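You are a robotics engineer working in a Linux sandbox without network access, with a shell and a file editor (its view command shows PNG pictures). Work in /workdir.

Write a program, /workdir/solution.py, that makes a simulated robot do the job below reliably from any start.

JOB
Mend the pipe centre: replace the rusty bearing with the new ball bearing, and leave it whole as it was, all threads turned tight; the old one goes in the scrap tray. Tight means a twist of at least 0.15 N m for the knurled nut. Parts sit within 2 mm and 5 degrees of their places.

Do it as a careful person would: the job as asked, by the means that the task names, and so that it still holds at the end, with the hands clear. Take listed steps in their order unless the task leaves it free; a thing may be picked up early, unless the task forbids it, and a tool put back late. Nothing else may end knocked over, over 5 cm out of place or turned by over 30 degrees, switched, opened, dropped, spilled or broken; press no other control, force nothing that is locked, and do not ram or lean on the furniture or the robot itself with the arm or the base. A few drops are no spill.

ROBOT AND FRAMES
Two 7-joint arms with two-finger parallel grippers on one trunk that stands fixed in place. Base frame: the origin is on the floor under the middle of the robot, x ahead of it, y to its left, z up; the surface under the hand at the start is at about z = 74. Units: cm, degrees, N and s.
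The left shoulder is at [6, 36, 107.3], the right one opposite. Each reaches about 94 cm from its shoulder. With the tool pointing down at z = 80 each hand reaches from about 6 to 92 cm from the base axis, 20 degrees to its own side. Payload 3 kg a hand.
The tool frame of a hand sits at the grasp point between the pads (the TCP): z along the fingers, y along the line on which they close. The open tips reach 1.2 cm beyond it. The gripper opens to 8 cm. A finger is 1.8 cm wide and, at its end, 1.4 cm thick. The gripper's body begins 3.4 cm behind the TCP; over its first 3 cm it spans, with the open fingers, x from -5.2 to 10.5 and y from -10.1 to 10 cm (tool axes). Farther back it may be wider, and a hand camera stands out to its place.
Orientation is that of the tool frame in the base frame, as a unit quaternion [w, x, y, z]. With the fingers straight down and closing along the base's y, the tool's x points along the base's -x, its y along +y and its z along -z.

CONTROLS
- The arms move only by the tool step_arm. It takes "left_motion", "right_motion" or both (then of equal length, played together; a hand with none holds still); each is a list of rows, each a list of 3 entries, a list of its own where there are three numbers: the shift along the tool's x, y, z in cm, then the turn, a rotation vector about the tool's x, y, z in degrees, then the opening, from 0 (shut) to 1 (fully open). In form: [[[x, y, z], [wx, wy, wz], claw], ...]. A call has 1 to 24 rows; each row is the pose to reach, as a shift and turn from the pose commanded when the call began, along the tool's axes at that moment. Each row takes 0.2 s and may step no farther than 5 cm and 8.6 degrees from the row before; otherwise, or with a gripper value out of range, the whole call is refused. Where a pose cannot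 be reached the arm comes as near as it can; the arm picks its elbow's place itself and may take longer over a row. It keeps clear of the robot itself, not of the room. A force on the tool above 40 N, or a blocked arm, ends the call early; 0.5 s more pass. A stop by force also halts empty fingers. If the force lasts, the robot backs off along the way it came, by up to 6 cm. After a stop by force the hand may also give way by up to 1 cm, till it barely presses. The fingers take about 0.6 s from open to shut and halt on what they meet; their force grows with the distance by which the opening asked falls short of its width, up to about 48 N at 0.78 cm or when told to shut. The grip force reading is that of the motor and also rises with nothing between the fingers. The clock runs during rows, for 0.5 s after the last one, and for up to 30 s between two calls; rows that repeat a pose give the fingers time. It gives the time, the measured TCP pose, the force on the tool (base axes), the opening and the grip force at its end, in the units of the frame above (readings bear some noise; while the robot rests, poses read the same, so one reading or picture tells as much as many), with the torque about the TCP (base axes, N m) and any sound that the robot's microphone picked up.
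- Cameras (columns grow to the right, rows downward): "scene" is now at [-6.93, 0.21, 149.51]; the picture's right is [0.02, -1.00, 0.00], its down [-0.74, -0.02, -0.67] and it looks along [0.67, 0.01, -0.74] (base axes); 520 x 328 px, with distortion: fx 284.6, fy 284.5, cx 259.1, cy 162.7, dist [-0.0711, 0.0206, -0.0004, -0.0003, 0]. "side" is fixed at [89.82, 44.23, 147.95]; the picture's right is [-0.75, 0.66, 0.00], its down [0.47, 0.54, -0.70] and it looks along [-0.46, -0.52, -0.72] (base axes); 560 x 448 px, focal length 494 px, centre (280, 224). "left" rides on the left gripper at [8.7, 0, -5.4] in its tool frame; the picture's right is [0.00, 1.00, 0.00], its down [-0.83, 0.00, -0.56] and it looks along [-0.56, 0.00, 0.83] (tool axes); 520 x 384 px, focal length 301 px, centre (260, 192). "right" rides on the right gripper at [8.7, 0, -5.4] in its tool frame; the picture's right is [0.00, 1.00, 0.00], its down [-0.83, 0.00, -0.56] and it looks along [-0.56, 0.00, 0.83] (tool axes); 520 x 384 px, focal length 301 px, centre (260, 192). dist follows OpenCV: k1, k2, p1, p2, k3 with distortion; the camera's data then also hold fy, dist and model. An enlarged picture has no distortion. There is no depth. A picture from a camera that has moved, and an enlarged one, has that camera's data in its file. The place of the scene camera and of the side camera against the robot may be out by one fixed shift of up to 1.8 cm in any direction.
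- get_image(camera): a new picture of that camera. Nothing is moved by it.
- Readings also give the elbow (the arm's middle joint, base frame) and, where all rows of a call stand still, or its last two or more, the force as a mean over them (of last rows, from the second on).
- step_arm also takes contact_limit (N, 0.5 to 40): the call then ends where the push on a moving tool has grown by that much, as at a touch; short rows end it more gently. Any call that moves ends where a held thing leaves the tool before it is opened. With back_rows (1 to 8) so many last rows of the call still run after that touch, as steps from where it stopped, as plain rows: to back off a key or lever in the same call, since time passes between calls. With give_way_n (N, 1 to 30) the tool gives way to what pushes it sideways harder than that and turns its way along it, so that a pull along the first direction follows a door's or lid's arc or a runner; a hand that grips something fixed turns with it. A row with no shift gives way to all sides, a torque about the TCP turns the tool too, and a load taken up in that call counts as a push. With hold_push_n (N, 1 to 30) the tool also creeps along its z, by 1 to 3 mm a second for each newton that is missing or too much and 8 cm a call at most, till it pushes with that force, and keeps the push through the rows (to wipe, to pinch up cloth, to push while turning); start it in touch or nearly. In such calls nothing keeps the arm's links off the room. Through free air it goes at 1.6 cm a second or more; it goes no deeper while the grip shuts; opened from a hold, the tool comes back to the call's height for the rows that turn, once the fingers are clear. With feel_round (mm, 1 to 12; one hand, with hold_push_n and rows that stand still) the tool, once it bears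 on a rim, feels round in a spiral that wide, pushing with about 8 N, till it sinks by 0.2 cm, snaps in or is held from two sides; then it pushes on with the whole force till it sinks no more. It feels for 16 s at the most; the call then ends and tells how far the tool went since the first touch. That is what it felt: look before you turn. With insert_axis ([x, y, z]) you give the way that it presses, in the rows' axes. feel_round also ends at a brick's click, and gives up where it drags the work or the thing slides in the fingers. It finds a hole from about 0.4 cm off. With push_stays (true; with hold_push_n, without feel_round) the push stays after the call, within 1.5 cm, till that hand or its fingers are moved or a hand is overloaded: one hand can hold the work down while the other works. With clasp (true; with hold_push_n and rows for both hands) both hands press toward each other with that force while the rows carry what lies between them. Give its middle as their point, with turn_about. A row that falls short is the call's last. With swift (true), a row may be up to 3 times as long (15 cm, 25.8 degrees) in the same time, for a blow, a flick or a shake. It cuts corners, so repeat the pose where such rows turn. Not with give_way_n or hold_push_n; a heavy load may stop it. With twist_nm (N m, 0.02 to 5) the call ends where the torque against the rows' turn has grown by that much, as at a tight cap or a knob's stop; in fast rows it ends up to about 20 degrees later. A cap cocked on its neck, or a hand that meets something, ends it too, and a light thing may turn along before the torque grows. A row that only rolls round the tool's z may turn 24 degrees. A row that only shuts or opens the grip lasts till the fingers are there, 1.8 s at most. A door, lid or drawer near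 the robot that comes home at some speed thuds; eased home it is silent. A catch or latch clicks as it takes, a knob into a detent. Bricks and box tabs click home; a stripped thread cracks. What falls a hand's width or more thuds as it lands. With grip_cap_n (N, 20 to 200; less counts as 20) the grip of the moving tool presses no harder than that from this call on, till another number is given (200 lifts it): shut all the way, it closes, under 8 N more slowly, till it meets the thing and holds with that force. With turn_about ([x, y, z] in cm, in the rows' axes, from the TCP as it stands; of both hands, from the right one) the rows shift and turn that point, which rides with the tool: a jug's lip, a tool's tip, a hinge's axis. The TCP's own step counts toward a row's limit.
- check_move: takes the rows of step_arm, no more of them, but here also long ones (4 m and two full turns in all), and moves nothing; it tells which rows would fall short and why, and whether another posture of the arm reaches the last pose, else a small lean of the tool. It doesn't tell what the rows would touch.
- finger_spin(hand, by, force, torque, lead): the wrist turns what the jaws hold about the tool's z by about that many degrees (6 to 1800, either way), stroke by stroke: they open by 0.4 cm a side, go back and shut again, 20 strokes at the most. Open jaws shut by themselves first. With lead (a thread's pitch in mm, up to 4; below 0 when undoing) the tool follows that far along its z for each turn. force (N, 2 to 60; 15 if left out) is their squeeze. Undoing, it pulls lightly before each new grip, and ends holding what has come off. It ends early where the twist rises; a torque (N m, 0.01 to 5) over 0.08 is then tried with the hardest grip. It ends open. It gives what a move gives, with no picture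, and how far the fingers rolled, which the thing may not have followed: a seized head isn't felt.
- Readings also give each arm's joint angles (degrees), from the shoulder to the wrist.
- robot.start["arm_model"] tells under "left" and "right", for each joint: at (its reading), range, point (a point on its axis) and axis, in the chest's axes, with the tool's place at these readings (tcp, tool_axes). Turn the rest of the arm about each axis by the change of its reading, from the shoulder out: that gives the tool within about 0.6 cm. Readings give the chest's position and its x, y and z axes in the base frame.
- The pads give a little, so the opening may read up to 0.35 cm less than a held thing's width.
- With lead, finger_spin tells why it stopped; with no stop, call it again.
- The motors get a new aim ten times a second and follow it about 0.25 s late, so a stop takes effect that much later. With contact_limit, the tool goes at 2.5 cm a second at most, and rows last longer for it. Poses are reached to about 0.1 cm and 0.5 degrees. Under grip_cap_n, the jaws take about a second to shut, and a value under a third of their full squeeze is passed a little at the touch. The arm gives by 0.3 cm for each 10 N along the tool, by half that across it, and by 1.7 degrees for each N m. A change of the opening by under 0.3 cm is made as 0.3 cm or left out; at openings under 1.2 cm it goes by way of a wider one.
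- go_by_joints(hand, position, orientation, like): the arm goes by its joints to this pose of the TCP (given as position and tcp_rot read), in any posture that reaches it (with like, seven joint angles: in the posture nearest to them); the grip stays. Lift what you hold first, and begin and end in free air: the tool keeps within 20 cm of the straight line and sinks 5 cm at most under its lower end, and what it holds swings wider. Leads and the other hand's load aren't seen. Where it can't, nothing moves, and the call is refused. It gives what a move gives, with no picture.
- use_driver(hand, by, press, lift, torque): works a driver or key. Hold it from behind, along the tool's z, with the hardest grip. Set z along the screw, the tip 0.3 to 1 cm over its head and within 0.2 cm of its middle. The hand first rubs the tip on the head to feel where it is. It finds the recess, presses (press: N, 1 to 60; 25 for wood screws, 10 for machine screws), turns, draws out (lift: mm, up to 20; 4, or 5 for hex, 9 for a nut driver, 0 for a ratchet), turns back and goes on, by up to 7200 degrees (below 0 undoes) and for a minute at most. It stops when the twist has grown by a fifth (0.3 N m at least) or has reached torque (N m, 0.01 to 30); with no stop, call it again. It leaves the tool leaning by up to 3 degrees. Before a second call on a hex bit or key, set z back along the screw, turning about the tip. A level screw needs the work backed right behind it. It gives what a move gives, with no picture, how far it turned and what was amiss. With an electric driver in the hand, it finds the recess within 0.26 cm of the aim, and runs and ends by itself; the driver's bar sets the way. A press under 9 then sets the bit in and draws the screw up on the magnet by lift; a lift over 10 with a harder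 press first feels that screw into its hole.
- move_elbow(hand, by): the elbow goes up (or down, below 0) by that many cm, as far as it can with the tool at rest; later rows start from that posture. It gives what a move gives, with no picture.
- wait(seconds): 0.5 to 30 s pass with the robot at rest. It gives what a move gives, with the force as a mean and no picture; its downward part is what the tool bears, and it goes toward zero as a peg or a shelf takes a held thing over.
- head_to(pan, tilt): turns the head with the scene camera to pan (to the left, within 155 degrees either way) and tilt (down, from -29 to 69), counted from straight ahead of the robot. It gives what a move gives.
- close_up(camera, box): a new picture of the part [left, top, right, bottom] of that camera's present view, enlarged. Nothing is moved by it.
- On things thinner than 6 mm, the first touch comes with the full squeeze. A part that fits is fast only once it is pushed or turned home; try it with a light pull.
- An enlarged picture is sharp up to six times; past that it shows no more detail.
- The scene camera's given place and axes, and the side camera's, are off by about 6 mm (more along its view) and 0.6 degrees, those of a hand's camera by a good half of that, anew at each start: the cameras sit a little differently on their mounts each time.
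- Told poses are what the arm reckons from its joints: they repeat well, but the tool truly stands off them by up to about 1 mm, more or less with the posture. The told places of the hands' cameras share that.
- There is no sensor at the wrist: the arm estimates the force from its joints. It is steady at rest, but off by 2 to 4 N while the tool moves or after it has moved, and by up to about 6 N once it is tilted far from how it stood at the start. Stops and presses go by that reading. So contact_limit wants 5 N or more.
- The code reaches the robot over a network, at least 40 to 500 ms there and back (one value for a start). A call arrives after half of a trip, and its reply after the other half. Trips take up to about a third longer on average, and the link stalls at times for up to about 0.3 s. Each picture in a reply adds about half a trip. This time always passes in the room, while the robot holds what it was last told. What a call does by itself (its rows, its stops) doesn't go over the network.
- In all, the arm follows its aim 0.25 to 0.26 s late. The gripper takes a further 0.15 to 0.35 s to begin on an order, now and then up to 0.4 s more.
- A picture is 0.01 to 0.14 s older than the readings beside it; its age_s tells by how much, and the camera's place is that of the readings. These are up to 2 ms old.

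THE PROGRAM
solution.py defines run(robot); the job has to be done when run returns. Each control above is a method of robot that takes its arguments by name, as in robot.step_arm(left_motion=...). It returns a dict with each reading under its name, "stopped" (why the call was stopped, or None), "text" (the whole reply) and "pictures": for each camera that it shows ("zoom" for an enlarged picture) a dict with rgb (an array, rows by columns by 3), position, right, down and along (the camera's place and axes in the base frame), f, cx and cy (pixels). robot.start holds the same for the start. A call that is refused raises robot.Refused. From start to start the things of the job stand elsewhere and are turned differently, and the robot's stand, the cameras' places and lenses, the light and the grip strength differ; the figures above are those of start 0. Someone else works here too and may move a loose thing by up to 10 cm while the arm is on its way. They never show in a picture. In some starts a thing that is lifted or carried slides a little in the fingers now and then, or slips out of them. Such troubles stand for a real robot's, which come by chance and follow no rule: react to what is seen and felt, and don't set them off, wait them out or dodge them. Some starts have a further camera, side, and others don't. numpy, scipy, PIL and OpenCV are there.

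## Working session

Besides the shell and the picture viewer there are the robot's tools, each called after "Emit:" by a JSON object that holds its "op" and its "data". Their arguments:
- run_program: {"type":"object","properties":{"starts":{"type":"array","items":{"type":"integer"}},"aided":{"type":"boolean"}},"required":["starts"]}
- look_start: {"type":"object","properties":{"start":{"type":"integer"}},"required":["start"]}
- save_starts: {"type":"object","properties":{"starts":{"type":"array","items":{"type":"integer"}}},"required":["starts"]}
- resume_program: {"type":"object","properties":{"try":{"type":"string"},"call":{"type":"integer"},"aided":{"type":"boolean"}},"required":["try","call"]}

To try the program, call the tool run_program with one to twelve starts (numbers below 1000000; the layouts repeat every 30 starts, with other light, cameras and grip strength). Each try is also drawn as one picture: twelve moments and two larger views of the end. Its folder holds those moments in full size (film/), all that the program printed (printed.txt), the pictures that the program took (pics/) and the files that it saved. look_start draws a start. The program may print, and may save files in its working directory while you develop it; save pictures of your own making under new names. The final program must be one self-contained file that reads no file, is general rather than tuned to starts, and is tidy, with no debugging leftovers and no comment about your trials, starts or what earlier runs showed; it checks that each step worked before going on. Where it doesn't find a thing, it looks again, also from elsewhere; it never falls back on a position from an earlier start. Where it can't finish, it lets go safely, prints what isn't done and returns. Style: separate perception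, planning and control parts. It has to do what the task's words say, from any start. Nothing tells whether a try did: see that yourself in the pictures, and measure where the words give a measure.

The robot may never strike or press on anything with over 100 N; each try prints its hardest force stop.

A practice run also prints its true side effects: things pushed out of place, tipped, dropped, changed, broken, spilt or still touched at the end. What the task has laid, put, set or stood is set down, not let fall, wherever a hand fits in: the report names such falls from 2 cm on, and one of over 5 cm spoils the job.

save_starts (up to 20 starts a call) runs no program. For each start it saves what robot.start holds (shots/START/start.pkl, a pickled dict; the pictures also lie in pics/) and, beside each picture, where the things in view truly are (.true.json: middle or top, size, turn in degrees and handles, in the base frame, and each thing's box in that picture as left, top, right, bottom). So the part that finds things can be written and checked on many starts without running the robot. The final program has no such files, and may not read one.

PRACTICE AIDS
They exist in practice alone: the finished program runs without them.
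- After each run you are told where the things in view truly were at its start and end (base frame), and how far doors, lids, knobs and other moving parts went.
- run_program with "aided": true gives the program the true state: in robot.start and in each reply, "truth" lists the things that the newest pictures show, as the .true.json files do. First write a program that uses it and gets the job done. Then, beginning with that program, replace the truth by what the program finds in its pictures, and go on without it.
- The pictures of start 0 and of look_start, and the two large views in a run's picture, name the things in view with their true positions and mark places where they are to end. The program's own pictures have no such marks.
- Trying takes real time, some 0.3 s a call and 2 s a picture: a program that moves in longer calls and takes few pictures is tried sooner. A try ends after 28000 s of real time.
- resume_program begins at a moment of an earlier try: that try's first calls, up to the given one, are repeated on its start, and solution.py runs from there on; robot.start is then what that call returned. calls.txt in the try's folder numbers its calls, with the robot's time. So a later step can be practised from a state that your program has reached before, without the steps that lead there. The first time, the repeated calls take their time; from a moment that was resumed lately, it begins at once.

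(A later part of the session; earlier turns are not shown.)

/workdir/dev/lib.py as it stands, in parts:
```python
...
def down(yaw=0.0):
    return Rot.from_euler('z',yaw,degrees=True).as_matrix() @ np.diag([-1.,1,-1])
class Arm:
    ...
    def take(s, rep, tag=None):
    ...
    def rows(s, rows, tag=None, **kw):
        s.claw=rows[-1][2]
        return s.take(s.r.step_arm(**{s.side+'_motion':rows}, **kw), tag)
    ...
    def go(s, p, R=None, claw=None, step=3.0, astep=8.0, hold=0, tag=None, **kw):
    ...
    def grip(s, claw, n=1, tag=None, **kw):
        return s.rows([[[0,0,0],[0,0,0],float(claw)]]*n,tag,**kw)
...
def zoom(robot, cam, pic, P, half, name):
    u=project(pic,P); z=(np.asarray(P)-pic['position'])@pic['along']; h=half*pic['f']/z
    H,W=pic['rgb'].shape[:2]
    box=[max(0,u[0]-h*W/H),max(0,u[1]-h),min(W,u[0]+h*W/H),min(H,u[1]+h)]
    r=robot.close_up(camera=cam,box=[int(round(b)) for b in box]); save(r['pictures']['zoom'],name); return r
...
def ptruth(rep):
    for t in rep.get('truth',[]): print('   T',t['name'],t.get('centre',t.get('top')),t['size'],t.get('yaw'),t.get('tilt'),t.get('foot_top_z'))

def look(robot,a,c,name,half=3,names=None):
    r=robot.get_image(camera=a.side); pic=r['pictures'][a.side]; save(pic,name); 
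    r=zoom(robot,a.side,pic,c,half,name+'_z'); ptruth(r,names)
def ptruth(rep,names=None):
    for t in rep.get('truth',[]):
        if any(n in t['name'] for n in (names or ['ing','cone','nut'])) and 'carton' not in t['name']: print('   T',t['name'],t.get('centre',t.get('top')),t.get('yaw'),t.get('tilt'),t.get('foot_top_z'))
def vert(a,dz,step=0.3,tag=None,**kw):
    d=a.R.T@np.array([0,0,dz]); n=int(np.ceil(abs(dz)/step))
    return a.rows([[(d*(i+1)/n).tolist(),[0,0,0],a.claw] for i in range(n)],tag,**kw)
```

```bash
cd /workdir/runs/008_start0; grep -v "T ball bearing \[57.0, -5.0, 80.9\]" printed.txt | cut -c1-200;  cat calls.txt | tail -12 | tr '\n' ';'
```

```text
[at rusty] t=304.7 p=[57.   -5.03 83.64] rv=[0. 0. 0.] w=5.6 g=0.1 F=[ 0.3  0.4 -0.8] T=[-0.14 -0.06  0.07] 
[shut] t=306.8 p=[57.   -5.03 83.63] rv=[ 0.    0.   -0.11] w=3.38 g=48.2 F=[ 0.2  0.3 -0.6] T=[-0.12 -0.07  0.07] 
[lift] t=309.4 p=[57.01 -5.04 85.12] rv=[ 0.    0.   -0.11] w=3.38 g=48.4 F=[ 0.7  0.9 -0.2] T=[-0.16 -0.04 -0.06] 
[lift] t=312.0 p=[56.99 -5.05 89.12] rv=[ 0.    0.   -0.11] w=3.38 g=47.8 F=[ 1.4 -0.3 -2.2] T=[ 0.06  0.01 -0.17] 
   T ball bearing [63.5, -29.0, 76.5] -91.0 0 [76.0, 77.0]
   T cone head [45.0, -15.1, 76.7] -90.0 0 [74.0, 79.3]
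   T knurled nut [45.0, -4.9, 74.7] -105.0 0 [74.0, 75.4]
   T rusty bearing [57.0, -5.1, 88.6] -90.0 0 [88.1, 89.1]
   T ball bearing [63.5, -29.0, 76.5] -91.0 0 [76.0, 77.0]
   T cone head [45.0, -15.1, 76.7] -90.0 0 [74.0, 79.3]
   T knurled nut [45.0, -4.9, 74.7] -105.0 0 [74.0, 75.4]
   T rusty bearing [57.0, -5.1, 88.6] -90.0 0 [88.1, 89.1]
[over] t=317.1 p=[55.06 19.99 90.02] rv=[-0.11  0.   -0.11] w=3.38 g=48.2 F=[ 0.4 -0.1 -0.3] T=[0.13 0.03 0.09] 
[low] t=319.1 p=[54.92 20.17 76.66] rv=[0.11 0.   0.  ] w=3.38 g=47.9 F=[ 1.3 -0.6 -0.5] T=[-0.03  0.04  0.09] 
[touch] t=323.2 p=[55.02 20.15 75.62] rv=[ 0.    0.   -0.11] w=3.38 g=47.9 F=[ 1.9 -0.9 -1.1] T=[-0.04  0.01  0.2 ] 
      ["stopped in row 15 (right hand): the force on the tool changed by as much as was asked; the commanded pose now lies on the row's line, as far along as the tool got"]
[open] t=324.6 p=[55.02 20.15 75.62] rv=[ 0.    0.   -0.11] w=4.79 g=0.1 F=[ 1.7 -0.9 -1.1] T=[-0.09 -0.07  0.13] 
[up] t=327.6 p=[54.92 20.07 90.63] rv=[ 0.    0.   -0.11] w=4.79 g=0.0 F=[ 0.3  1.4 -3.4] T=[-0.25 -0.09 -0.06] 
   T ball bearing [63.5, -29.0, 76.5] -91.0 0 [76.0, 77.0]
   T cone head [45.0, -15.1, 76.7] -90.0 0 [74.0, 79.3]
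   T knurled nut [45.0, -4.9, 74.7] -105.0 0 [74.0, 75.4]
   T rusty bearing [55.0, 20.2, 74.9] -90.0 0 [74.4, 75.4]
[over stack] t=331.9 p=[57.07 -5.01 91.88] rv=[ 0.23 -0.23  0.11] w=4.79 g=0.1 F=[ 0.   2.  -1.8] T=[-0.13 -0.04  0.1 ] 
   T ball bearing [63.5, -29.0, 76.5] -91.0 0 [76.0, 77.0]
   T cone head [45.0, -15.1, 76.7] -90.0 0 [74.0, 79.3]
   T knurled nut [45.0, -4.9, 74.7] -105.0 0 [74.0, 75.4]
   T rusty bearing [55.0, 20.2, 74.9] -90.0 0 [74.4, 75.4]
[over new] t=336.2 p=[ 63.61 -28.93  92.04] rv=[ 0.23 -0.11  0.23] w=4.79 g=0.2 F=[-0.8  1.3 -1.3] T=[-0.18 -0.24 -0.12] 
[over new] t=338.1 p=[ 63.77 -29.1   80.97] rv=[-0.46  0.11  0.  ] w=4.79 g=0.1 F=[ 0.7  0.9 -0.7] T=[-0.19  0.09 -0.06] 
   T ball bearing [63.5, -29.0, 76.5] -91.0 0 [76.0, 77.0]
   T cone head [45.0, -15.1, 76.7] -90.0 0 [74.0, 79.3]
   T knurled nut [45.0, -4.9, 74.7] -105.0 0 [74.0, 75.4]
   T rusty bearing [55.0, 20.2, 74.9] -90.0 0 [74.4, 75.4]
[at new] t=341.5 p=[ 63.78 -29.    77.35] rv=[0.11 0.34 0.11] w=4.79 g=0.0 F=[-0.2  0.8 -1.4] T=[-0.07 -0.04  0.07] 
[shut] t=343.6 p=[ 63.76 -29.02  77.32] rv=[0.11 0.34 0.11] w=3.38 g=47.6 F=[-0.4  1.1 -1.2] T=[-0.06 -0.06  0.12] 
   T ball bearing [63.5, -29.0, 76.5] -91.0 0 [76.0, 77.0]
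   T cone head [45.0, -15.1, 76.7] -90.0 0 [74.0, 79.3]
   T knurled nut [45.0, -4.9, 74.7] -105.0 0 [74.0, 75.4]
   T rusty bearing [55.0, 20.2, 74.9] -90.0 0 [74.4, 75.4]
[lift] t=348.4 p=[ 63.74 -28.95  89.28] rv=[0.11 0.34 0.11] w=3.38 g=47.5 F=[ 1.1  0.5 -1.5] T=[-0.07  0.02  0.04] 
[over stack] t=351.2 p=[57.08 -5.07 89.1 ] rv=[ 0.   -0.23 -0.11] w=3.35 g=45.9 F=[-0.5  0.  -2.6] T=[ 0.04 -0.08  0.06] 
   T ball bearing [56.8, -5.1, 88.3] -98.0 0 [87.7, 88.8]
   T cone head [45.0, -15.1, 76.7] -90.0 0 [74.0, 79.3]
   T knurled nut [45.0, -4.9, 74.7] -105.0 0 [74.0, 75.4]
   T rusty bearing [55.0, 20.2, 74.9] -90.0 0 [74.4, 75.4]
[onto] t=355.2 p=[57.14 -4.98 85.47] rv=[ 0.   -0.23  0.  ] w=3.35 g=45.8 F=[ 0.6  1.7 -2.8] T=[-0.03  0.07  0.03] 
[touch] t=359.8 p=[57.24 -5.01 83.95] rv=[ 0.    0.23 -0.11] w=3.35 g=46.0 F=[ 1.1 -1.   0.5] T=[ 0.03 -0.01  0.15] 
      ["stopped in row 16 (right hand): the force on the tool changed by as much as was asked; the commanded pose now lies on the row's line, as far along as the tool got"]
   T ball bearing [57.0, -5.0, 83.1] -98.0 0 [82.6, 83.6]
   T cone head [45.0, -15.1, 76.7] -90.0 0 [74.0, 79.3]
   T knurled nut [45.0, -4.9, 74.7] -105.0 0 [74.0, 75.4]
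   T rusty bearing [55.0, 20.2, 74.9] -90.0 0 [74.4, 75.4]
[feel] t=366.1 p=[57.37 -5.   83.96] rv=[0.   0.46 0.11] w=3.31 g=44.3 F=[-0.8 -1.5 -0.1] T=[ 0.07 -0.11  0.08] 
      ['the right tool went since the first touch: [0.13, 0.02, -0.01]', 'stopped in row 3 (right hand): it sank and bears again, or is held from two sides; the commanded pose is now the measured one'
   T ball bearing [57.0, -5.0, 83.1] -103.0 0 [82.6, 83.6]
   T cone head [45.0, -15.1, 76.7] -90.0 0 [74.0, 79.3]
   T knurled nut [45.0, -4.9, 74.7] -105.0 0 [74.0, 75.4]
   T rusty bearing [55.0, 20.2, 74.9] -90.0 0 [74.4, 75.4]
[open] t=368.4 p=[57.37 -5.   83.96] rv=[0.   0.46 0.11] w=5.62 g=0.2 F=[-0.2 -1.2 -0.6] T=[ 0.08 -0.12  0.08] 
[lift] t=370.8 p=[57.38 -4.95 90.36] rv=[0.   0.46 0.11] w=5.62 g=0.0 F=[-1.   1.  -2.7] T=[-0.22 -0.25 -0.11] 
   T ball bearing [57.0, -5.0, 83.1] -103.0 0 [82.6, 83.6]
   T cone head [45.0, -15.1, 76.7] -90.0 0 [74.0, 79.3]
   T knurled nut [45.0, -4.9, 74.7] -105.0 0 [74.0, 75.4]
   T rusty bearing [55.0, 20.2, 74.9] -90.0 0 [74.4, 75.4]
[over cone] t=374.4 p=[ 45.   -15.07  90.09] rv=[0.11 0.   0.11] w=7.99 g=0.0 F=[ 2.1  0.9 -1.4] T=[-0.04  0.31  0.06] 
[over cone] t=376.0 p=[ 45.05 -15.09  83.97] rv=[0.   0.11 0.11] w=7.99 g=0.0 F=[ 0.7  0.9 -0.8] T=[-0.13  0.13  0.02] 
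   T ball bearing [57.0, -5.0, 83.1] -103.0 0 [82.6, 83.6]
   T cone head [45.0, -15.1, 76.7] -90.0 0 [74.0, 79.3]
   T knurled nut [45.0, -4.9, 74.7] -105.0 0 [74.0, 75.4]
   T rusty bearing [55.0, 20.2, 74.9] -90.0 0 [74.4, 75.4]
[at cone] t=379.8 p=[ 45.01 -15.06  77.39] rv=[ 0.    0.11 -0.34] w=7.99 g=0.0 F=[ 0.2 -0.2 -0.8] T=[ 0.18 -0.02 -0.09] 
[shut] t=382.0 p=[ 45.   -15.06  77.43] rv=[-0.23  0.   -0.34] w=4.99 g=48.7 F=[ 0.2  0.7 -0.8] T=[ 0.02  0.   -0.1 ] 
[lift] t=385.7 p=[ 44.95 -15.06  91.39] rv=[-0.11  0.   -0.34] w=4.99 g=48.2 F=[ 0.8  1.7 -5. ] T=[-0.24 -0.08 -0.15] 
[over stack] t=387.9 p=[57.01 -5.01 91.44] rv=[-0.34 -0.23  0.23] w=4.99 g=48.1 F=[ 0.3 -1.  -4.3] T=[ 0.13 -0.06 -0.06] 
   T ball bearing [57.0, -5.0, 83.1] -103.0 0 [82.6, 83.6]
   T cone head [57.0, -5.1, 90.7] -90.0 0 [88.0, 93.3]
   T knurled nut [45.0, -4.9, 74.7] -105.0 0 [74.0, 75.4]
   T rusty bearing [55.0, 20.2, 74.9] -90.0 0 [74.4, 75.4]
[onto] t=392.0 p=[57.08 -5.05 87.62] rv=[ 0.23 -0.11  0.11] w=4.99 g=47.7 F=[ 0.   1.2 -4.2] T=[-0.06 -0.05  0.09] 
[touch] t=397.6 p=[57.04 -5.03 83.64] rv=[ 0.23 -0.34  0.11] w=4.97 g=46.9 F=[-0.6  0.9 -3.1] T=[-0.21 -0.17  0.03] 
      ["stopped in row 22 (right hand): the force on the tool changed by as much as was asked; the commanded pose now lies on the row's line, as far along as the tool got"]
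   T ball bearing [57.0, -5.0, 83.1] -103.0 0 [82.6, 83.6]
   T cone head [57.0, -5.0, 82.9] -85.0 0 [80.2, 85.5]
   T knurled nut [45.0, -4.9, 74.7] -105.0 0 [74.0, 75.4]
   T rusty bearing [55.0, 20.2, 74.9] -90.0 0 [74.4, 75.4]
107 376.0 s step_arm;108 376.4 s get_image;109 377.1 s close_up;110 379.8 s step_arm;111 382.0 s step_arm;112 385.7 s step_arm;113 387.9 s step_arm;114 388.4 s get_image;115 389.2 s close_up;116 392.0 s step_arm;117 397.6 s step_arm;118 398.0 s close_up;
```

```bash
cd /workdir; cat > dev/e6.py <<'EOF'
def run(robot):
    a=Arm(robot,'right'); l=Arm(robot,'left'); a.claw=1
    side=robot.get_image(camera='side')['pictures']['side']
    N=['nut','cone']
    a.grip(1,tag='open')
    vert(a,7,1,'lift')
    a.go([45,-4.9,90],down(),claw=0.6,tag='over nut')
    a.go([45,-4.9,79],down(),tag='over nut')
    look(robot,a,[45,-4.9,75.4],'nut',3,N)
    a.go([45,-4.9,75.35],down(),step=1,tag='at nut')
    a.grip(0,tag='shut')
    vert(a,14,1,'lift')
    a.go([57,-5,89.4],down(),tag='over stack')
    look(robot,a,a.p+[0,0,-1],'heldnut',3,N)
    a.go([57.1,-5,88.5],down(),step=0.5,tag='onto')
    vert(a,-1.2,0.1,'touch',contact_limit=6)
    ptruth(zoom(robot,'side',side,[57,-5,86],3.5,'s_0'),N)
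    for k in range(4):
        r=a.take(robot.finger_spin(hand='right',by=[360,720,1800,360][k],force=20,lead=1.5,torque=0.25),'spin')
        ptruth(zoom(robot,'side',side,[57,-5,86],3.5,f's_{k+1}'),N)
        if r['stopped']: break
    a.claw=0.6
    vert(a,6,1,'lift')
    ptruth(zoom(robot,'side',side,[57,-5,86],3.5,f's_end'),N)
EOF
cat dev/lib.py dev/e6.py > solution.py
```

```text
(no output)
```

Emit:
{"op": "resume_program", "data": {"try": "008_start0", "call": 117, "aided": true}}

```text
start 0: the program ran to its end; ended at 619 s after 26 calls; force stops 0; side effects: none; picture: runs/009_start0/film.png
truly, at the start (base frame, cm): ball bearing middle [63.5, -29.0, 76.5], turned -91.0 degrees; cone head middle [57.0, -5.0, 82.8], turned -90.0 degrees; knurled nut middle [57.0, -5.0, 86.3], turned -90.0 degrees; scrap top [55.0, 20.0, 74.4], turned -87.0 degrees; scrap tray middle [55.0, 20.0, 75.4], turned -87.0 degrees; bearing carton middle [63.5, -29.0, 75.0], turned -97.0 degrees
truly, at the end (base frame, cm): ball bearing middle [57.0, -5.0, 80.9], turned -90.0 degrees; cone head middle [57.0, -5.0, 82.8], turned -90.0 degrees; knurled nut middle [57.0, -5.0, 86.3], turned -101.0 degrees; rusty bearing middle [55.0, 20.2, 74.9], turned -90.0 degrees; scrap top [55.0, 20.0, 74.4], turned -87.0 degrees; leaflet middle [82.9, -1.8, 87.3], turned -86.0 degrees; bearing carton middle [63.5, -29.0, 75.0], turned -97.0 degrees; scrap tray middle [55.0, 20.0, 75.4], turned -87.0 degrees
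85.5]
   T knurled nut [45.0, -4.9, 74.7] -105.0 0 [74.0, 75.4]
[at nut] t=406.9 p=[45.   -4.95 75.38] rv=[0.11 0.   0.11] w=4.79 g=0.2 F=[ 0.   0.9 -1.1] T=[-0.28 -0.05 -0.02] 
[shut] t=409.0 p=[45.   -5.   75.36] rv=[-0.34  0.    0.11] w=2.45 g=48.2 F=[ 0.4 -0.3 -2. ] T=[-0.11  0.02  0.05] 
[lift] t=412.8 p=[44.97 -4.99 89.33] rv=[-0.34  0.11  0.  ] w=2.45 g=48.1 F=[ 1.7  1.5 -2.7] T=[-0.25  0.1   0.03] 
[over stack] t=414.7 p=[57.1  -5.03 89.47] rv=[ 0.   -0.23  0.23] w=2.45 g=48.6 F=[-0.7 -0.6 -1.4] T=[ 0.01 -0.15 -0.05] 
   T cone head [57.0, -5.0, 82.8] -90.0 0 [80.2, 85.5]
   T knurled nut [57.1, -5.0, 88.8] -105.0 0 [88.1, 89.5]
[onto] t=417.6 p=[57.04 -4.93 88.44] rv=[ 0.    0.34 -0.34] w=2.45 g=48.0 F=[ 1.   0.2 -0.2] T=[-0.13 -0.15  0.16] 
[touch] t=420.6 p=[57.04 -5.02 87.87] rv=[-0.11  0.34 -0.34] w=2.45 g=47.8 F=[ 0.4 -0.6 -0.6] T=[ 0.06  0.   -0.07] 
      ["stopped in row 10 (right hand): the force on the tool changed by as much as was asked; the commanded pose now lies on the row's line, as far along as the tool got"]
   T cone head [57.0, -5.0, 82.8] -90.0 0 [80.2, 85.5]
   T knurled nut [57.0, -5.0, 87.2] -105.0 0 [86.5, 87.9]
[spin] t=451.0 p=[56.97 -5.01 87.74] rv=[ 0.34  0.46 -0.46] w=3.89 g=0.1 F=[ 0.2  2.1 -0.4] T=[-0.24  0.    0.  ] 
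      ['fingers rolled: 360.0', 'strokes: 4']
   T cone head [57.0, -5.0, 82.8] -90.0 0 [80.2, 85.5]
   T knurled nut [57.0, -5.0, 87.0] -105.0 0 [86.3, 87.7]
[spin] t=505.0 p=[56.99 -5.04 87.53] rv=[ 0.46  0.69 -1.26] w=3.89 g=0.1 F=[-0.9  1.  -0.6] T=[-0.08 -0.18 -0.01] 
      ['fingers rolled: 720.0', 'strokes: 6']
   T cone head [57.0, -5.0, 82.8] -90.0 0 [80.2, 85.5]
   T knurled nut [57.0, -5.0, 86.7] -106.0 0 [86.0, 87.4]
[spin] t=571.6 p=[56.98 -5.05 87.16] rv=[   0.53    1.18 -102.01] w=3.89 g=0.0 F=[-1.4  2.   0.2] T=[-0.48 -0.24  0.  ] 
      ['fingers rolled: 1000.0', 'strokes: 7']
   T cone head [57.0, -5.0, 82.8] -90.0 0 [80.2, 85.5]
   T knurled nut [57.0, -5.0, 86.3] -27.0 0 [85.6, 87.0]
[spin] t=614.8 p=[57.12 -5.06 87.15] rv=[  0.47   1.29 -41.58] w=3.94 g=0.0 F=[ 0.9  0.5 -0.2] T=[-0.11  0.11 -0.03] 
      ['fingers rolled: 360.0', 'strokes: 5']
   T cone head [57.0, -5.0, 82.8] -90.0 0 [80.2, 85.5]
   T knurled nut [57.0, -5.0, 86.3] -101.0 0 [85.6, 87.0]
[lift] t=617.8 p=[57.13 -5.06 93.09] rv=[  0.47   1.29 -41.58] w=4.84 g=0.1 F=[ 0.   0.4 -0.7] T=[-0.16  0.03 -0.07] 
   T cone head [57.0, -5.0, 82.8] -90.0 0 [80.2, 85.5]
   T knurled nut [57.0, -5.0, 86.3] -101.0 0 [85.6, 87.0]
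```

```bash
cd /workdir/runs/009_start0; cat printed.txt | cut -c1-300;  cat calls.txt | tail -22 | tr '\n' ';'
```

```text
[open] t=397.5 p=[56.94 -4.97 85.45] rv=[0.   0.11 0.  ] w=7.97 g=0.0 F=[0.6 0.7 0.9] T=[-0.12  0.05  0.14] 
[lift] t=399.9 p=[56.94 -4.99 92.5 ] rv=[0.   0.11 0.  ] w=7.97 g=0.1 F=[-0.4  0.1 -1. ] T=[ 0.01 -0.11  0.09] 
[over nut] t=401.9 p=[45.03 -4.88 89.97] rv=[ 0.34  0.   -0.34] w=4.79 g=0.1 F=[ 0.9  0.5 -1.8] T=[-0.04  0.03  0.03] 
[over nut] t=403.7 p=[45.01 -4.87 78.98] rv=[0.11 0.11 0.11] w=4.79 g=0.1 F=[ 0.3 -1.3 -1.6] T=[ 0.2  -0.06  0.08] 
   T cone head [57.0, -5.0, 82.8] -90.0 0 [80.2, 85.5]
   T knurled nut [45.0, -4.9, 74.7] -105.0 0 [74.0, 75.4]
[at nut] t=406.9 p=[45.   -4.95 75.38] rv=[0.11 0.   0.11] w=4.79 g=0.2 F=[ 0.   0.9 -1.1] T=[-0.28 -0.05 -0.02] 
[shut] t=409.0 p=[45.   -5.   75.36] rv=[-0.34  0.    0.11] w=2.45 g=48.2 F=[ 0.4 -0.3 -2. ] T=[-0.11  0.02  0.05] 
[lift] t=412.8 p=[44.97 -4.99 89.33] rv=[-0.34  0.11  0.  ] w=2.45 g=48.1 F=[ 1.7  1.5 -2.7] T=[-0.25  0.1   0.03] 
[over stack] t=414.7 p=[57.1  -5.03 89.47] rv=[ 0.   -0.23  0.23] w=2.45 g=48.6 F=[-0.7 -0.6 -1.4] T=[ 0.01 -0.15 -0.05] 
   T cone head [57.0, -5.0, 82.8] -90.0 0 [80.2, 85.5]
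   T knurled nut [57.1, -5.0, 88.8] -105.0 0 [88.1, 89.5]
[onto] t=417.6 p=[57.04 -4.93 88.44] rv=[ 0.    0.34 -0.34] w=2.45 g=48.0 F=[ 1.   0.2 -0.2] T=[-0.13 -0.15  0.16] 
[touch] t=420.6 p=[57.04 -5.02 87.87] rv=[-0.11  0.34 -0.34] w=2.45 g=47.8 F=[ 0.4 -0.6 -0.6] T=[ 0.06  0.   -0.07] 
      ["stopped in row 10 (right hand): the force on the tool changed by as much as was asked; the commanded pose now lies on the row's line, as far along as the tool got"]
   T cone head [57.0, -5.0, 82.8] -90.0 0 [80.2, 85.5]
   T knurled nut [57.0, -5.0, 87.2] -105.0 0 [86.5, 87.9]
[spin] t=451.0 p=[56.97 -5.01 87.74] rv=[ 0.34  0.46 -0.46] w=3.89 g=0.1 F=[ 0.2  2.1 -0.4] T=[-0.24  0.    0.  ] 
      ['fingers rolled: 360.0', 'strokes: 4']
   T cone head [57.0, -5.0, 82.8] -90.0 0 [80.2, 85.5]
   T knurled nut [57.0, -5.0, 87.0] -105.0 0 [86.3, 87.7]
[spin] t=505.0 p=[56.99 -5.04 87.53] rv=[ 0.46  0.69 -1.26] w=3.89 g=0.1 F=[-0.9  1.  -0.6] T=[-0.08 -0.18 -0.01] 
      ['fingers rolled: 720.0', 'strokes: 6']
   T cone head [57.0, -5.0, 82.8] -90.0 0 [80.2, 85.5]
   T knurled nut [57.0, -5.0, 86.7] -106.0 0 [86.0, 87.4]
[spin] t=571.6 p=[56.98 -5.05 87.16] rv=[   0.53    1.18 -102.01] w=3.89 g=0.0 F=[-1.4  2.   0.2] T=[-0.48 -0.24  0.  ] 
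      ['fingers rolled: 1000.0', 'strokes: 7']
   T cone head [57.0, -5.0, 82.8] -90.0 0 [80.2, 85.5]
   T knurled nut [57.0, -5.0, 86.3] -27.0 0 [85.6, 87.0]
[spin] t=614.8 p=[57.12 -5.06 87.15] rv=[  0.47   1.29 -41.58] w=3.94 g=0.0 F=[ 0.9  0.5 -0.2] T=[-0.11  0.11 -0.03] 
      ['fingers rolled: 360.0', 'strokes: 5']
   T cone head [57.0, -5.0, 82.8] -90.0 0 [80.2, 85.5]
   T knurled nut [57.0, -5.0, 86.3] -101.0 0 [85.6, 87.0]
[lift] t=617.8 p=[57.13 -5.06 93.09] rv=[  0.47   1.29 -41.58] w=4.84 g=0.1 F=[ 0.   0.4 -0.7] T=[-0.16  0.03 -0.07] 
   T cone head [57.0, -5.0, 82.8] -90.0 0 [80.2, 85.5]
   T knurled nut [57.0, -5.0, 86.3] -101.0 0 [85.6, 87.0]
122 403.7 s step_arm;123 404.1 s get_image;124 404.9 s close_up;125 406.9 s step_arm;126 409.0 s step_arm;127 412.8 s step_arm;128 414.7 s step_arm;129 415.2 s get_image;130 415.9 s close_up;131 417.6 s step_arm;132 420.6 s step_arm;133 421.1 s close_up;134 451.0 s finger_spin;135 451.5 s close_up;136 505.0 s finger_spin;137 505.5 s close_up;138 571.6 s finger_spin;139 572.2 s close_up;140 614.8 s finger_spin;141 615.3 s close_up;142 617.8 s step_arm;143 618.3 s close_up;
```

```bash
cd /workdir; cat > dev/e7.py <<'EOF'
def run(robot):
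    a=Arm(robot,'right'); l=Arm(robot,'left')
    side=robot.get_image(camera='side')['pictures']['side']
    N=['nut']
    ptruth(zoom(robot,'side',side,[57,-5,86],3.5,'s_0'),N)
    print(a.j)
    a.claw=0.5
    a.go([57,-5,87.0],down(90),tag='pose'); print(a.j)
    a.grip(0,tag='shut',grip_cap_n=200)
    for i in range(16):
        r=a.rows([[[0,0,0],[0,0,5],0],[[0,0,0],[0,0,10],0]],tag='turn'); ptruth(r,N)
    a.grip(0.5,tag='open')
    a.grip(0,tag='shut')
    for i in range(14):
        r=a.rows([[[0,0,0],[0,0,-2],0],[[0,0,0],[0,0,-4],0]],tag='back'); ptruth(r,N)
    r=a.rows([[[0,0,0],[0,0,3*(i+1)],0] for i in range(24)],tag='twist',twist_nm=0.4); ptruth(r,N)
    a.take(robot.wait(seconds=0.5),'wait')
    a.grip(0.5,tag='open')
    r=a.take(robot.finger_spin(hand='right',by=90,force=48,lead=1.5,torque=0.4),'spin'); ptruth(r,N)
EOF
cat dev/lib.py dev/e7.py > solution.py
```

```text
(no output)
```

Emit:
{"op": "resume_program", "data": {"try": "009_start0", "call": 138, "aided": true}}

```text
start 0: the program ran to its end; ended at 491 s after 41 calls; force stops 4, the hardest at 45 N; side effects: none; picture: runs/010_start0/film.png
truly, at the start (base frame, cm): ball bearing middle [63.5, -29.0, 76.5], turned -91.0 degrees; cone head middle [57.0, -5.0, 82.8], turned -90.0 degrees; knurled nut middle [57.0, -5.0, 86.3], turned -90.0 degrees; scrap top [55.0, 20.0, 74.4], turned -87.0 degrees; scrap tray middle [55.0, 20.0, 75.4], turned -87.0 degrees; bearing carton middle [63.5, -29.0, 75.0], turned -97.0 degrees
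truly, at the end (base frame, cm): cone head middle [57.0, -5.1, 82.8], turned -81.0 degrees; knurled nut middle [45.0, -4.3, 74.7], turned -120.0 degrees; rusty bearing middle [55.0, 20.2, 74.9], turned -90.0 degrees; scrap top [55.0, 20.0, 74.4], turned -87.0 degrees; scrap tray middle [55.0, 20.0, 75.4], turned -87.0 degrees; bearing carton middle [63.5, -29.0, 75.0], turned -97.0 degrees; leaflet middle [82.9, -1.8, 87.3], turned -86.0 degrees
v=[ -0.84  -2.87 -56.76] w=0.0 g=37.2 F=[ 1.9  1.1 -1.5] T=[-0.03  0.02 -0.01] 
      ['stops so far: 4, the hardest at 45 N']
   T knurled nut [45.0, -4.3, 74.7] -120.0 0 [74.0, 75.4]
[back] t=473.5 p=[50.97 -4.46 81.71] rv=[ -0.95  -2.38 -52.87] w=0.0 g=37.5 F=[ 0.6 -0.9 -1.7] T=[-0.07  0.11 -0.04] 
      ['stops so far: 4, the hardest at 45 N']
   T knurled nut [45.0, -4.3, 74.7] -120.0 0 [74.0, 75.4]
[back] t=475.0 p=[50.94 -4.42 81.71] rv=[ -1.18  -2.6  -48.66] w=0.0 g=36.9 F=[-0.7  0.5 -1.7] T=[-0.14 -0.06  0.02] 
      ['stops so far: 4, the hardest at 45 N']
   T knurled nut [45.0, -4.3, 74.7] -120.0 0 [74.0, 75.4]
[back] t=476.4 p=[51.02 -4.47 81.71] rv=[ -1.06  -2.7  -44.91] w=0.0 g=37.1 F=[ 0.4  1.2 -0.7] T=[-0.03 -0.03 -0.07] 
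      ['stops so far: 4, the hardest at 45 N']
   T knurled nut [45.0, -4.3, 74.7] -120.0 0 [74.0, 75.4]
[back] t=477.8 p=[50.99 -4.43 81.71] rv=[ -1.17  -2.34 -40.74] w=0.0 g=37.0 F=[-0.7  0.1 -0.4] T=[ 0.   -0.18  0.13] 
      ['stops so far: 4, the hardest at 45 N']
   T knurled nut [45.0, -4.3, 74.7] -120.0 0 [74.0, 75.4]
[back] t=479.1 p=[51.   -4.46 81.72] rv=[ -1.4   -2.57 -36.97] w=0.0 g=37.3 F=[-0.7 -0.6 -0.8] T=[ 0.05 -0.21 -0.03] 
      ['stops so far: 4, the hardest at 45 N']
   T knurled nut [45.0, -4.3, 74.7] -120.0 0 [74.0, 75.4]
[back] t=480.5 p=[50.99 -4.47 81.71] rv=[ -1.51  -2.21 -32.77] w=0.0 g=37.2 F=[ 0.9 -0.4  0.1] T=[ 0.04 -0.01 -0.04] 
      ['stops so far: 4, the hardest at 45 N']
   T knurled nut [45.0, -4.3, 74.7] -120.0 0 [74.0, 75.4]
[twist] t=484.9 p=[51.   -4.15 81.86] rv=[ -0.5   -3.6  -78.44] w=0.0 g=36.9 F=[-0.6  2.1  0.2] T=[-0.18 -0.07  0.25] 
      ['stops so far: 4, the hardest at 45 N', 'stopped in row 17 (right hand): the torque grew by the amount asked; the commanded pose is now the measured one']
   T knurled nut [45.0, -4.3, 74.7] -120.0 0 [74.0, 75.4]
[wait] t=486.5 p=[51.   -4.14 81.87] rv=[ -0.5   -3.48 -78.44] w=0.0 g=36.9 F=[-0.1  0.5 -0.3] T=[ 0.01 -0.04  0.16] 
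      ['stops so far: 4, the hardest at 45 N']
[open] t=488.3 p=[50.75 -3.97 81.98] rv=[ -0.37  -3.85 -78.28] w=3.94 g=0.0 F=[-6.7  1.9  2.8] T=[ 0.02 -0.19  0.11] 
      ['stops so far: 4, the hardest at 45 N']
[spin] t=491.1 p=[50.77 -4.06 81.98] rv=[ -0.37  -3.72 -78.28] w=0.0 g=34.0 F=[ 0.7  0.6 -0.9] T=[-0.04 -0.08  0.06] 
      ['stops so far: 4, the hardest at 45 N', 'fingers rolled: 0.0', 'strokes: 0', 'stopped: the jaws are shut, and hold nothing']
   T knurled nut [45.0, -4.3, 74.7] -120.0 0 [74.0, 75.4]
```

```bash
cd /workdir/runs/010_start0; cat printed.txt | cut -c1-300 | sed 's/^   T knurled nut/ nut/' | awk '/^ nut/{printf " %s\n",$0; next}{printf "%s",$0}'
```

```text
  nut [45.0, -4.3, 74.7] -120.0 0 [74.0, 75.4]
[25.1, 26.4, 9.0, 129.1, -13.0, 23.8, 44.9][pose] t=430.5 p=[50.23 -4.89 80.22] rv=[-1.31 -1.91 55.43] w=4.0 g=0.1 F=[-1.1  0.9  2.3] T=[-0.25 -0.25 -0.16]       ['stops so far: 2, the hardest at 40 N', 'stopped in row 5 (right hand): the force on the tool passed its limit at 40 N (the readings are from after the stop); the commanded pose is now the measured one'][pose] t=432.1 p=[51.65 -6.23 81.43] rv=[-0.48 -0.85 64.93] w=4.0 g=0.1 F=[ 0.2 -0.1 -2.6] T=[-0.08 -0.1  -0.02]       ['stops so far: 3, the hardest at 45 N', 'stopped in row 3 (right hand): the force on the tool passed its limit at 45 N (the readings are from after the stop); the commanded pose is now the measured one'][8.6, 27.1, 22.7, 127.7, -22.8, 28.0, -15.6][shut] t=433.7 p=[51.65 -6.27 81.45] rv=[-0.48 -0.24 65.35] w=0.0 g=37.3 F=[ 0.1  0.9 -3.1] T=[-0.09 -0.13 -0.08]       ['stops so far: 3, the hardest at 45 N'][turn] t=435.1 p=[51.64 -6.25 81.46] rv=[-0.72 -0.72 55.44] w=0.0 g=37.7 F=[-1.5  1.1 -0.8] T=[-0.29 -0.16  0.04]       ['stops so far: 3, the hardest at 45 N']  nut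 [45.0, -4.3, 74.7] -120.0 0 [74.0, 75.4]
[turn] t=436.4 p=[51.66 -6.28 81.45] rv=[-0.59 -0.59 45.39] w=0.0 g=37.3 F=[ 1.4  0.1 -0.7] T=[-0.02 -0.07 -0.17]       ['stops so far: 3, the hardest at 45 N']  nut [45.0, -4.3, 74.7] -120.0 0 [74.0, 75.4]
[turn] t=437.8 p=[51.67 -6.31 81.43] rv=[-0.7  -0.58 35.64] w=0.0 g=37.3 F=[ 1.7  0.7 -2.2] T=[-0.02  0.02  0.14]       ['stops so far: 3, the hardest at 45 N']  nut [45.0, -4.3, 74.7] -120.0 0 [74.0, 75.4]
[turn] t=439.2 p=[51.4  -5.67 81.42] rv=[-1.27 -0.69 27.07] w=0.0 g=36.8 F=[-4.  13.7 -2.6] T=[-0.68 -0.22  0.8 ]       ['stops so far: 3, the hardest at 45 N']  nut [45.0, -4.3, 74.7] -120.0 0 [74.0, 75.4]
[turn] t=440.7 p=[51.55 -6.21 81.43] rv=[-0.81 -1.15 15.76] w=0.0 g=37.1 F=[-5.8  1.4  0.8] T=[-0.26 -0.37  0.14]       ['stops so far: 3, the hardest at 45 N']  nut [45.0, -4.3, 74.7] -120.0 0 [74.0, 75.4]
[turn] t=442.1 p=[51.49 -6.13 81.38] rv=[-0.69 -1.26  5.84] w=0.0 g=37.2 F=[-6.1  2.  -0.4] T=[ 0.06 -0.23  0.3 ]       ['stops so far: 3, the hardest at 45 N']  nut [45.0, -4.3, 74.7] -120.0 0 [74.0, 75.4]
[turn] t=443.5 p=[51.34 -6.05 81.36] rv=[-0.57 -1.26 -3.78] w=0.0 g=36.9 F=[-6.4  4.1 -0.8] T=[-0.15 -0.26  0.27]       ['stops so far: 3, the hardest at 45 N']  nut [45.0, -4.3, 74.7] -120.0 0 [74.0, 75.4]
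[turn] t=444.9 p=[51.69 -6.21 81.42] rv=[ -0.34  -0.92 -14.59] w=0.0 g=37.0 F=[ 0.4 -0.1  0. ] T=[0.1 0.1 0. ]       ['stops so far: 3, the hardest at 45 N']  nut [45.0, -4.3, 74.7] -120.0 0 [74.0, 75.4]
[turn] t=446.3 p=[51.67 -6.29 81.41] rv=[ -0.46  -0.58 -24.71] w=0.0 g=36.8 F=[1.2 0.8 0.2] T=[-0.23  0.18 -0.14]       ['stops so far: 3, the hardest at 45 N']  nut [45.0, -4.3, 74.7] -120.0 0 [74.0, 75.4]
[turn] t=447.7 p=[51.69 -6.3  81.42] rv=[ -0.35  -0.58 -34.69] w=0.0 g=37.4 F=[ 1.1  0.8 -0.7] T=[-0.03  0.19  0.24]       ['stops so far: 3, the hardest at 45 N']  nut [45.0, -4.3, 74.7] -120.0 0 [74.0, 75.4]
[turn] t=449.0 p=[51.58 -6.1  81.51] rv=[  0.    -1.17 -44.05] w=0.0 g=36.9 F=[-2.3  4.2 -1.5] T=[-0.25 -0.21  0.08]       ['stops so far: 3, the hardest at 45 N']  nut [45.0, -4.3, 74.7] -120.0 0 [74.0, 75.4]
[turn] t=450.4 p=[51.28 -5.57 81.58] rv=[ -0.12  -1.54 -52.72] w=0.0 g=37.1 F=[-7.3 13.8  0.8] T=[-0.51 -0.31  0.72]       ['stops so far: 3, the hardest at 45 N']  nut [45.0, -4.3, 74.7] -120.0 0 [74.0, 75.4]
[turn] t=451.8 p=[51.09 -4.97 81.64] rv=[ -0.6   -2.4  -60.92] w=0.0 g=36.9 F=[-10.8  25.4   0.1] T=[-0.84 -0.55  1.68]       ['stops so far: 3, the hardest at 45 N']  nut [45.0, -4.3, 74.7] -120.0 0 [74.0, 75.4]
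[turn] t=453.4 p=[50.87 -4.43 81.73] rv=[ -0.97  -3.53 -68.03] w=1.01 g=0.0 F=[-1.   0.8 -1.2] T=[-0.1   0.   -0.12]       ['stops so far: 4, the hardest at 45 N', 'stopped in row 2 (right hand): the force on the tool passed its limit at 44 N (the readings are from after the stop); the commanded pose is now the measured one']  nut [45.0, -4.3, 74.7] -120.0 0 [74.0, 75.4]
[turn] t=454.8 p=[50.97 -4.17 81.86] rv=[ -0.25  -3.35 -77.96] w=0.0 g=0.1 F=[ 3.2 10.8 -4.8] T=[-0.31  0.65  0.81]       ['stops so far: 4, the hardest at 45 N']  nut [45.0, -4.3, 74.7] -120.0 0 [74.0, 75.4]
[turn] t=456.1 p=[51.01 -3.45 81.86] rv=[ -1.51  -4.03 -85.83] w=0.0 g=0.0 F=[ 5.  21.7 -2.2] T=[-0.88  0.4   1.49]       ['stops so far: 4, the hardest at 45 N']  nut [45.0, -4.3, 74.7] -120.0 0 [74.0, 75.4]
[open] t=457.7 p=[50.73 -3.42 81.9 ] rv=[ -1.01  -4.16 -85.91] w=4.0 g=0.1 F=[-1.9 21.2  0. ] T=[-0.98 -0.18  1.29]       ['stops so far: 4, the hardest at 45 N'][shut] t=459.5 p=[50.74 -3.44 81.89] rv=[ -0.88  -4.16 -85.83] w=0.0 g=36.9 F=[-0.6 22.9 -2.4] T=[-1.03 -0.05  1.42]       ['stops so far: 4, the hardest at 45 N'][back] t=461.0 p=[50.72 -3.78 81.83] rv=[ -0.63  -4.26 -82.82] w=0.0 g=37.2 F=[-6.1 14.3  0.7] T=[-0.57 -0.33  0.69]       ['stops so far: 4, the hardest at 45 N']  nut [45.0, -4.3, 74.7] -120.0 0 [74.0, 75.4]
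[back] t=462.4 p=[50.77 -4.06 81.81] rv=[ -0.25  -3.73 -79.59] w=0.0 g=37.5 F=[-5.  11.1  1.1] T=[-0.71 -0.3   0.58]       ['stops so far: 4, the hardest at 45 N']  nut [45.0, -4.3, 74.7] -120.0 0 [74.0, 75.4]
[back] t=463.8 p=[51.01 -4.32 81.87] rv=[ -0.37  -3.59 -76.65] w=0.0 g=37.6 F=[-3.9  0.5  5.5] T=[ 0.06 -0.53  0.09]       ['stops so far: 4, the hardest at 45 N']  nut [45.0, -4.3, 74.7] -120.0 0 [74.0, 75.4]
[back] t=465.9 p=[50.96 -4.41 81.87] rv=[ -0.12  -3.44 -72.64] w=0.0 g=37.2 F=[-2.9 -0.4  4.4] T=[ 0.22 -0.64 -0.08]       ['stops so far: 4, the hardest at 45 N']  nut [45.0, -4.3, 74.7] -120.0 0 [74.0, 75.4]
[back] t=467.3 p=[51.06 -4.43 81.76] rv=[ -0.24  -3.29 -68.38] w=0.0 g=36.9 F=[-1.6  1.   4.2] T=[ 0.   -0.42  0.05]       ['stops so far: 4, the hardest at 45 N']  nut [45.0, -4.3, 74.7] -120.0 0 [74.0, 75.4]
[back] t=469.4 p=[51.05 -4.39 81.73] rv=[ -0.97  -2.9  -64.66] w=0.0 g=37.0 F=[-1.3  1.9 -1.3] T=[-0.32 -0.2  -0.03]       ['stops so far: 4, the hardest at 45 N']  nut [45.0, -4.3, 74.7] -120.0 0 [74.0, 75.4]
[back] t=470.8 p=[51.05 -4.44 81.7 ] rv=[ -0.96  -2.89 -60.97] w=0.0 g=37.3 F=[ 0.6  1.1 -1.2] T=[-0.09  0.06 -0.09]       ['stops so far: 4, the hardest at 45 N']  nut [45.0, -4.3, 74.7] -120.0 0 [74.0, 75.4]
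[back] t=472.2 p=[51.02 -4.4  81.7 ] rv=[ -0.84  -2.87 -56.76] w=0.0 g=37.2 F=[ 1.9  1.1 -1.5] T=[-0.03  0.02 -0.01]       ['stops so far: 4, the hardest at 45 N']  nut [45.0, -4.3, 74.7] -120.0 0 [74.0, 75.4]
[back] t=473.5 p=[50.97 -4.46 81.71] rv=[ -0.95  -2.38 -52.87] w=0.0 g=37.5 F=[ 0.6 -0.9 -1.7] T=[-0.07  0.11 -0.04]       ['stops so far: 4, the hardest at 45 N']  nut [45.0, -4.3, 74.7] -120.0 0 [74.0, 75.4]
[back] t=475.0 p=[50.94 -4.42 81.71] rv=[ -1.18  -2.6  -48.66] w=0.0 g=36.9 F=[-0.7  0.5 -1.7] T=[-0.14 -0.06  0.02]       ['stops so far: 4, the hardest at 45 N']  nut [45.0, -4.3, 74.7] -120.0 0 [74.0, 75.4]
[back] t=476.4 p=[51.02 -4.47 81.71] rv=[ -1.06  -2.7  -44.91] w=0.0 g=37.1 F=[ 0.4  1.2 -0.7] T=[-0.03 -0.03 -0.07]       ['stops so far: 4, the hardest at 45 N']  nut [45.0, -4.3, 74.7] -120.0 0 [74.0, 75.4]
[back] t=477.8 p=[50.99 -4.43 81.71] rv=[ -1.17  -2.34 -40.74] w=0.0 g=37.0 F=[-0.7  0.1 -0.4] T=[ 0.   -0.18  0.13]       ['stops so far: 4, the hardest at 45 N']  nut [45.0, -4.3, 74.7] -120.0 0 [74.0, 75.4]
[back] t=479.1 p=[51.   -4.46 81.72] rv=[ -1.4   -2.57 -36.97] w=0.0 g=37.3 F=[-0.7 -0.6 -0.8] T=[ 0.05 -0.21 -0.03]       ['stops so far: 4, the hardest at 45 N']  nut [45.0, -4.3, 74.7] -120.0 0 [74.0, 75.4]
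[back] t=480.5 p=[50.99 -4.47 81.71] rv=[ -1.51  -2.21 -32.77] w=0.0 g=37.2 F=[ 0.9 -0.4  0.1] T=[ 0.04 -0.01 -0.04]       ['stops so far: 4, the hardest at 45 N']  nut [45.0, -4.3, 74.7] -120.0 0 [74.0, 75.4]
[twist] t=484.9 p=[51.   -4.15 81.86] rv=[ -0.5   -3.6  -78.44] w=0.0 g=36.9 F=[-0.6  2.1  0.2] T=[-0.18 -0.07  0.25]       ['stops so far: 4, the hardest at 45 N', 'stopped in row 17 (right hand): the torque grew by the amount asked; the commanded pose is now the measured one']  nut [45.0, -4.3, 74.7] -120.0 0 [74.0, 75.4]
[wait] t=486.5 p=[51.   -4.14 81.87] rv=[ -0.5   -3.48 -78.44] w=0.0 g=36.9 F=[-0.1  0.5 -0.3] T=[ 0.01 -0.04  0.16]       ['stops so far: 4, the hardest at 45 N'][open] t=488.3 p=[50.75 -3.97 81.98] rv=[ -0.37  -3.85 -78.28] w=3.94 g=0.0 F=[-6.7  1.9  2.8] T=[ 0.02 -0.19  0.11]       ['stops so far: 4, the hardest at 45 N'][spin] t=491.1 p=[50.77 -4.06 81.98] rv=[ -0.37  -3.72 -78.28] w=0.0 g=34.0 F=[ 0.7  0.6 -0.9] T=[-0.04 -0.08  0.06]       ['stops so far: 4, the hardest at 45 N', 'fingers rolled: 0.0', 'strokes: 0', 'stopped: the jaws are shut, and hold nothing']  nut [45.0, -4.3, 74.7] -120.0 0 [74.0, 75.4]
```

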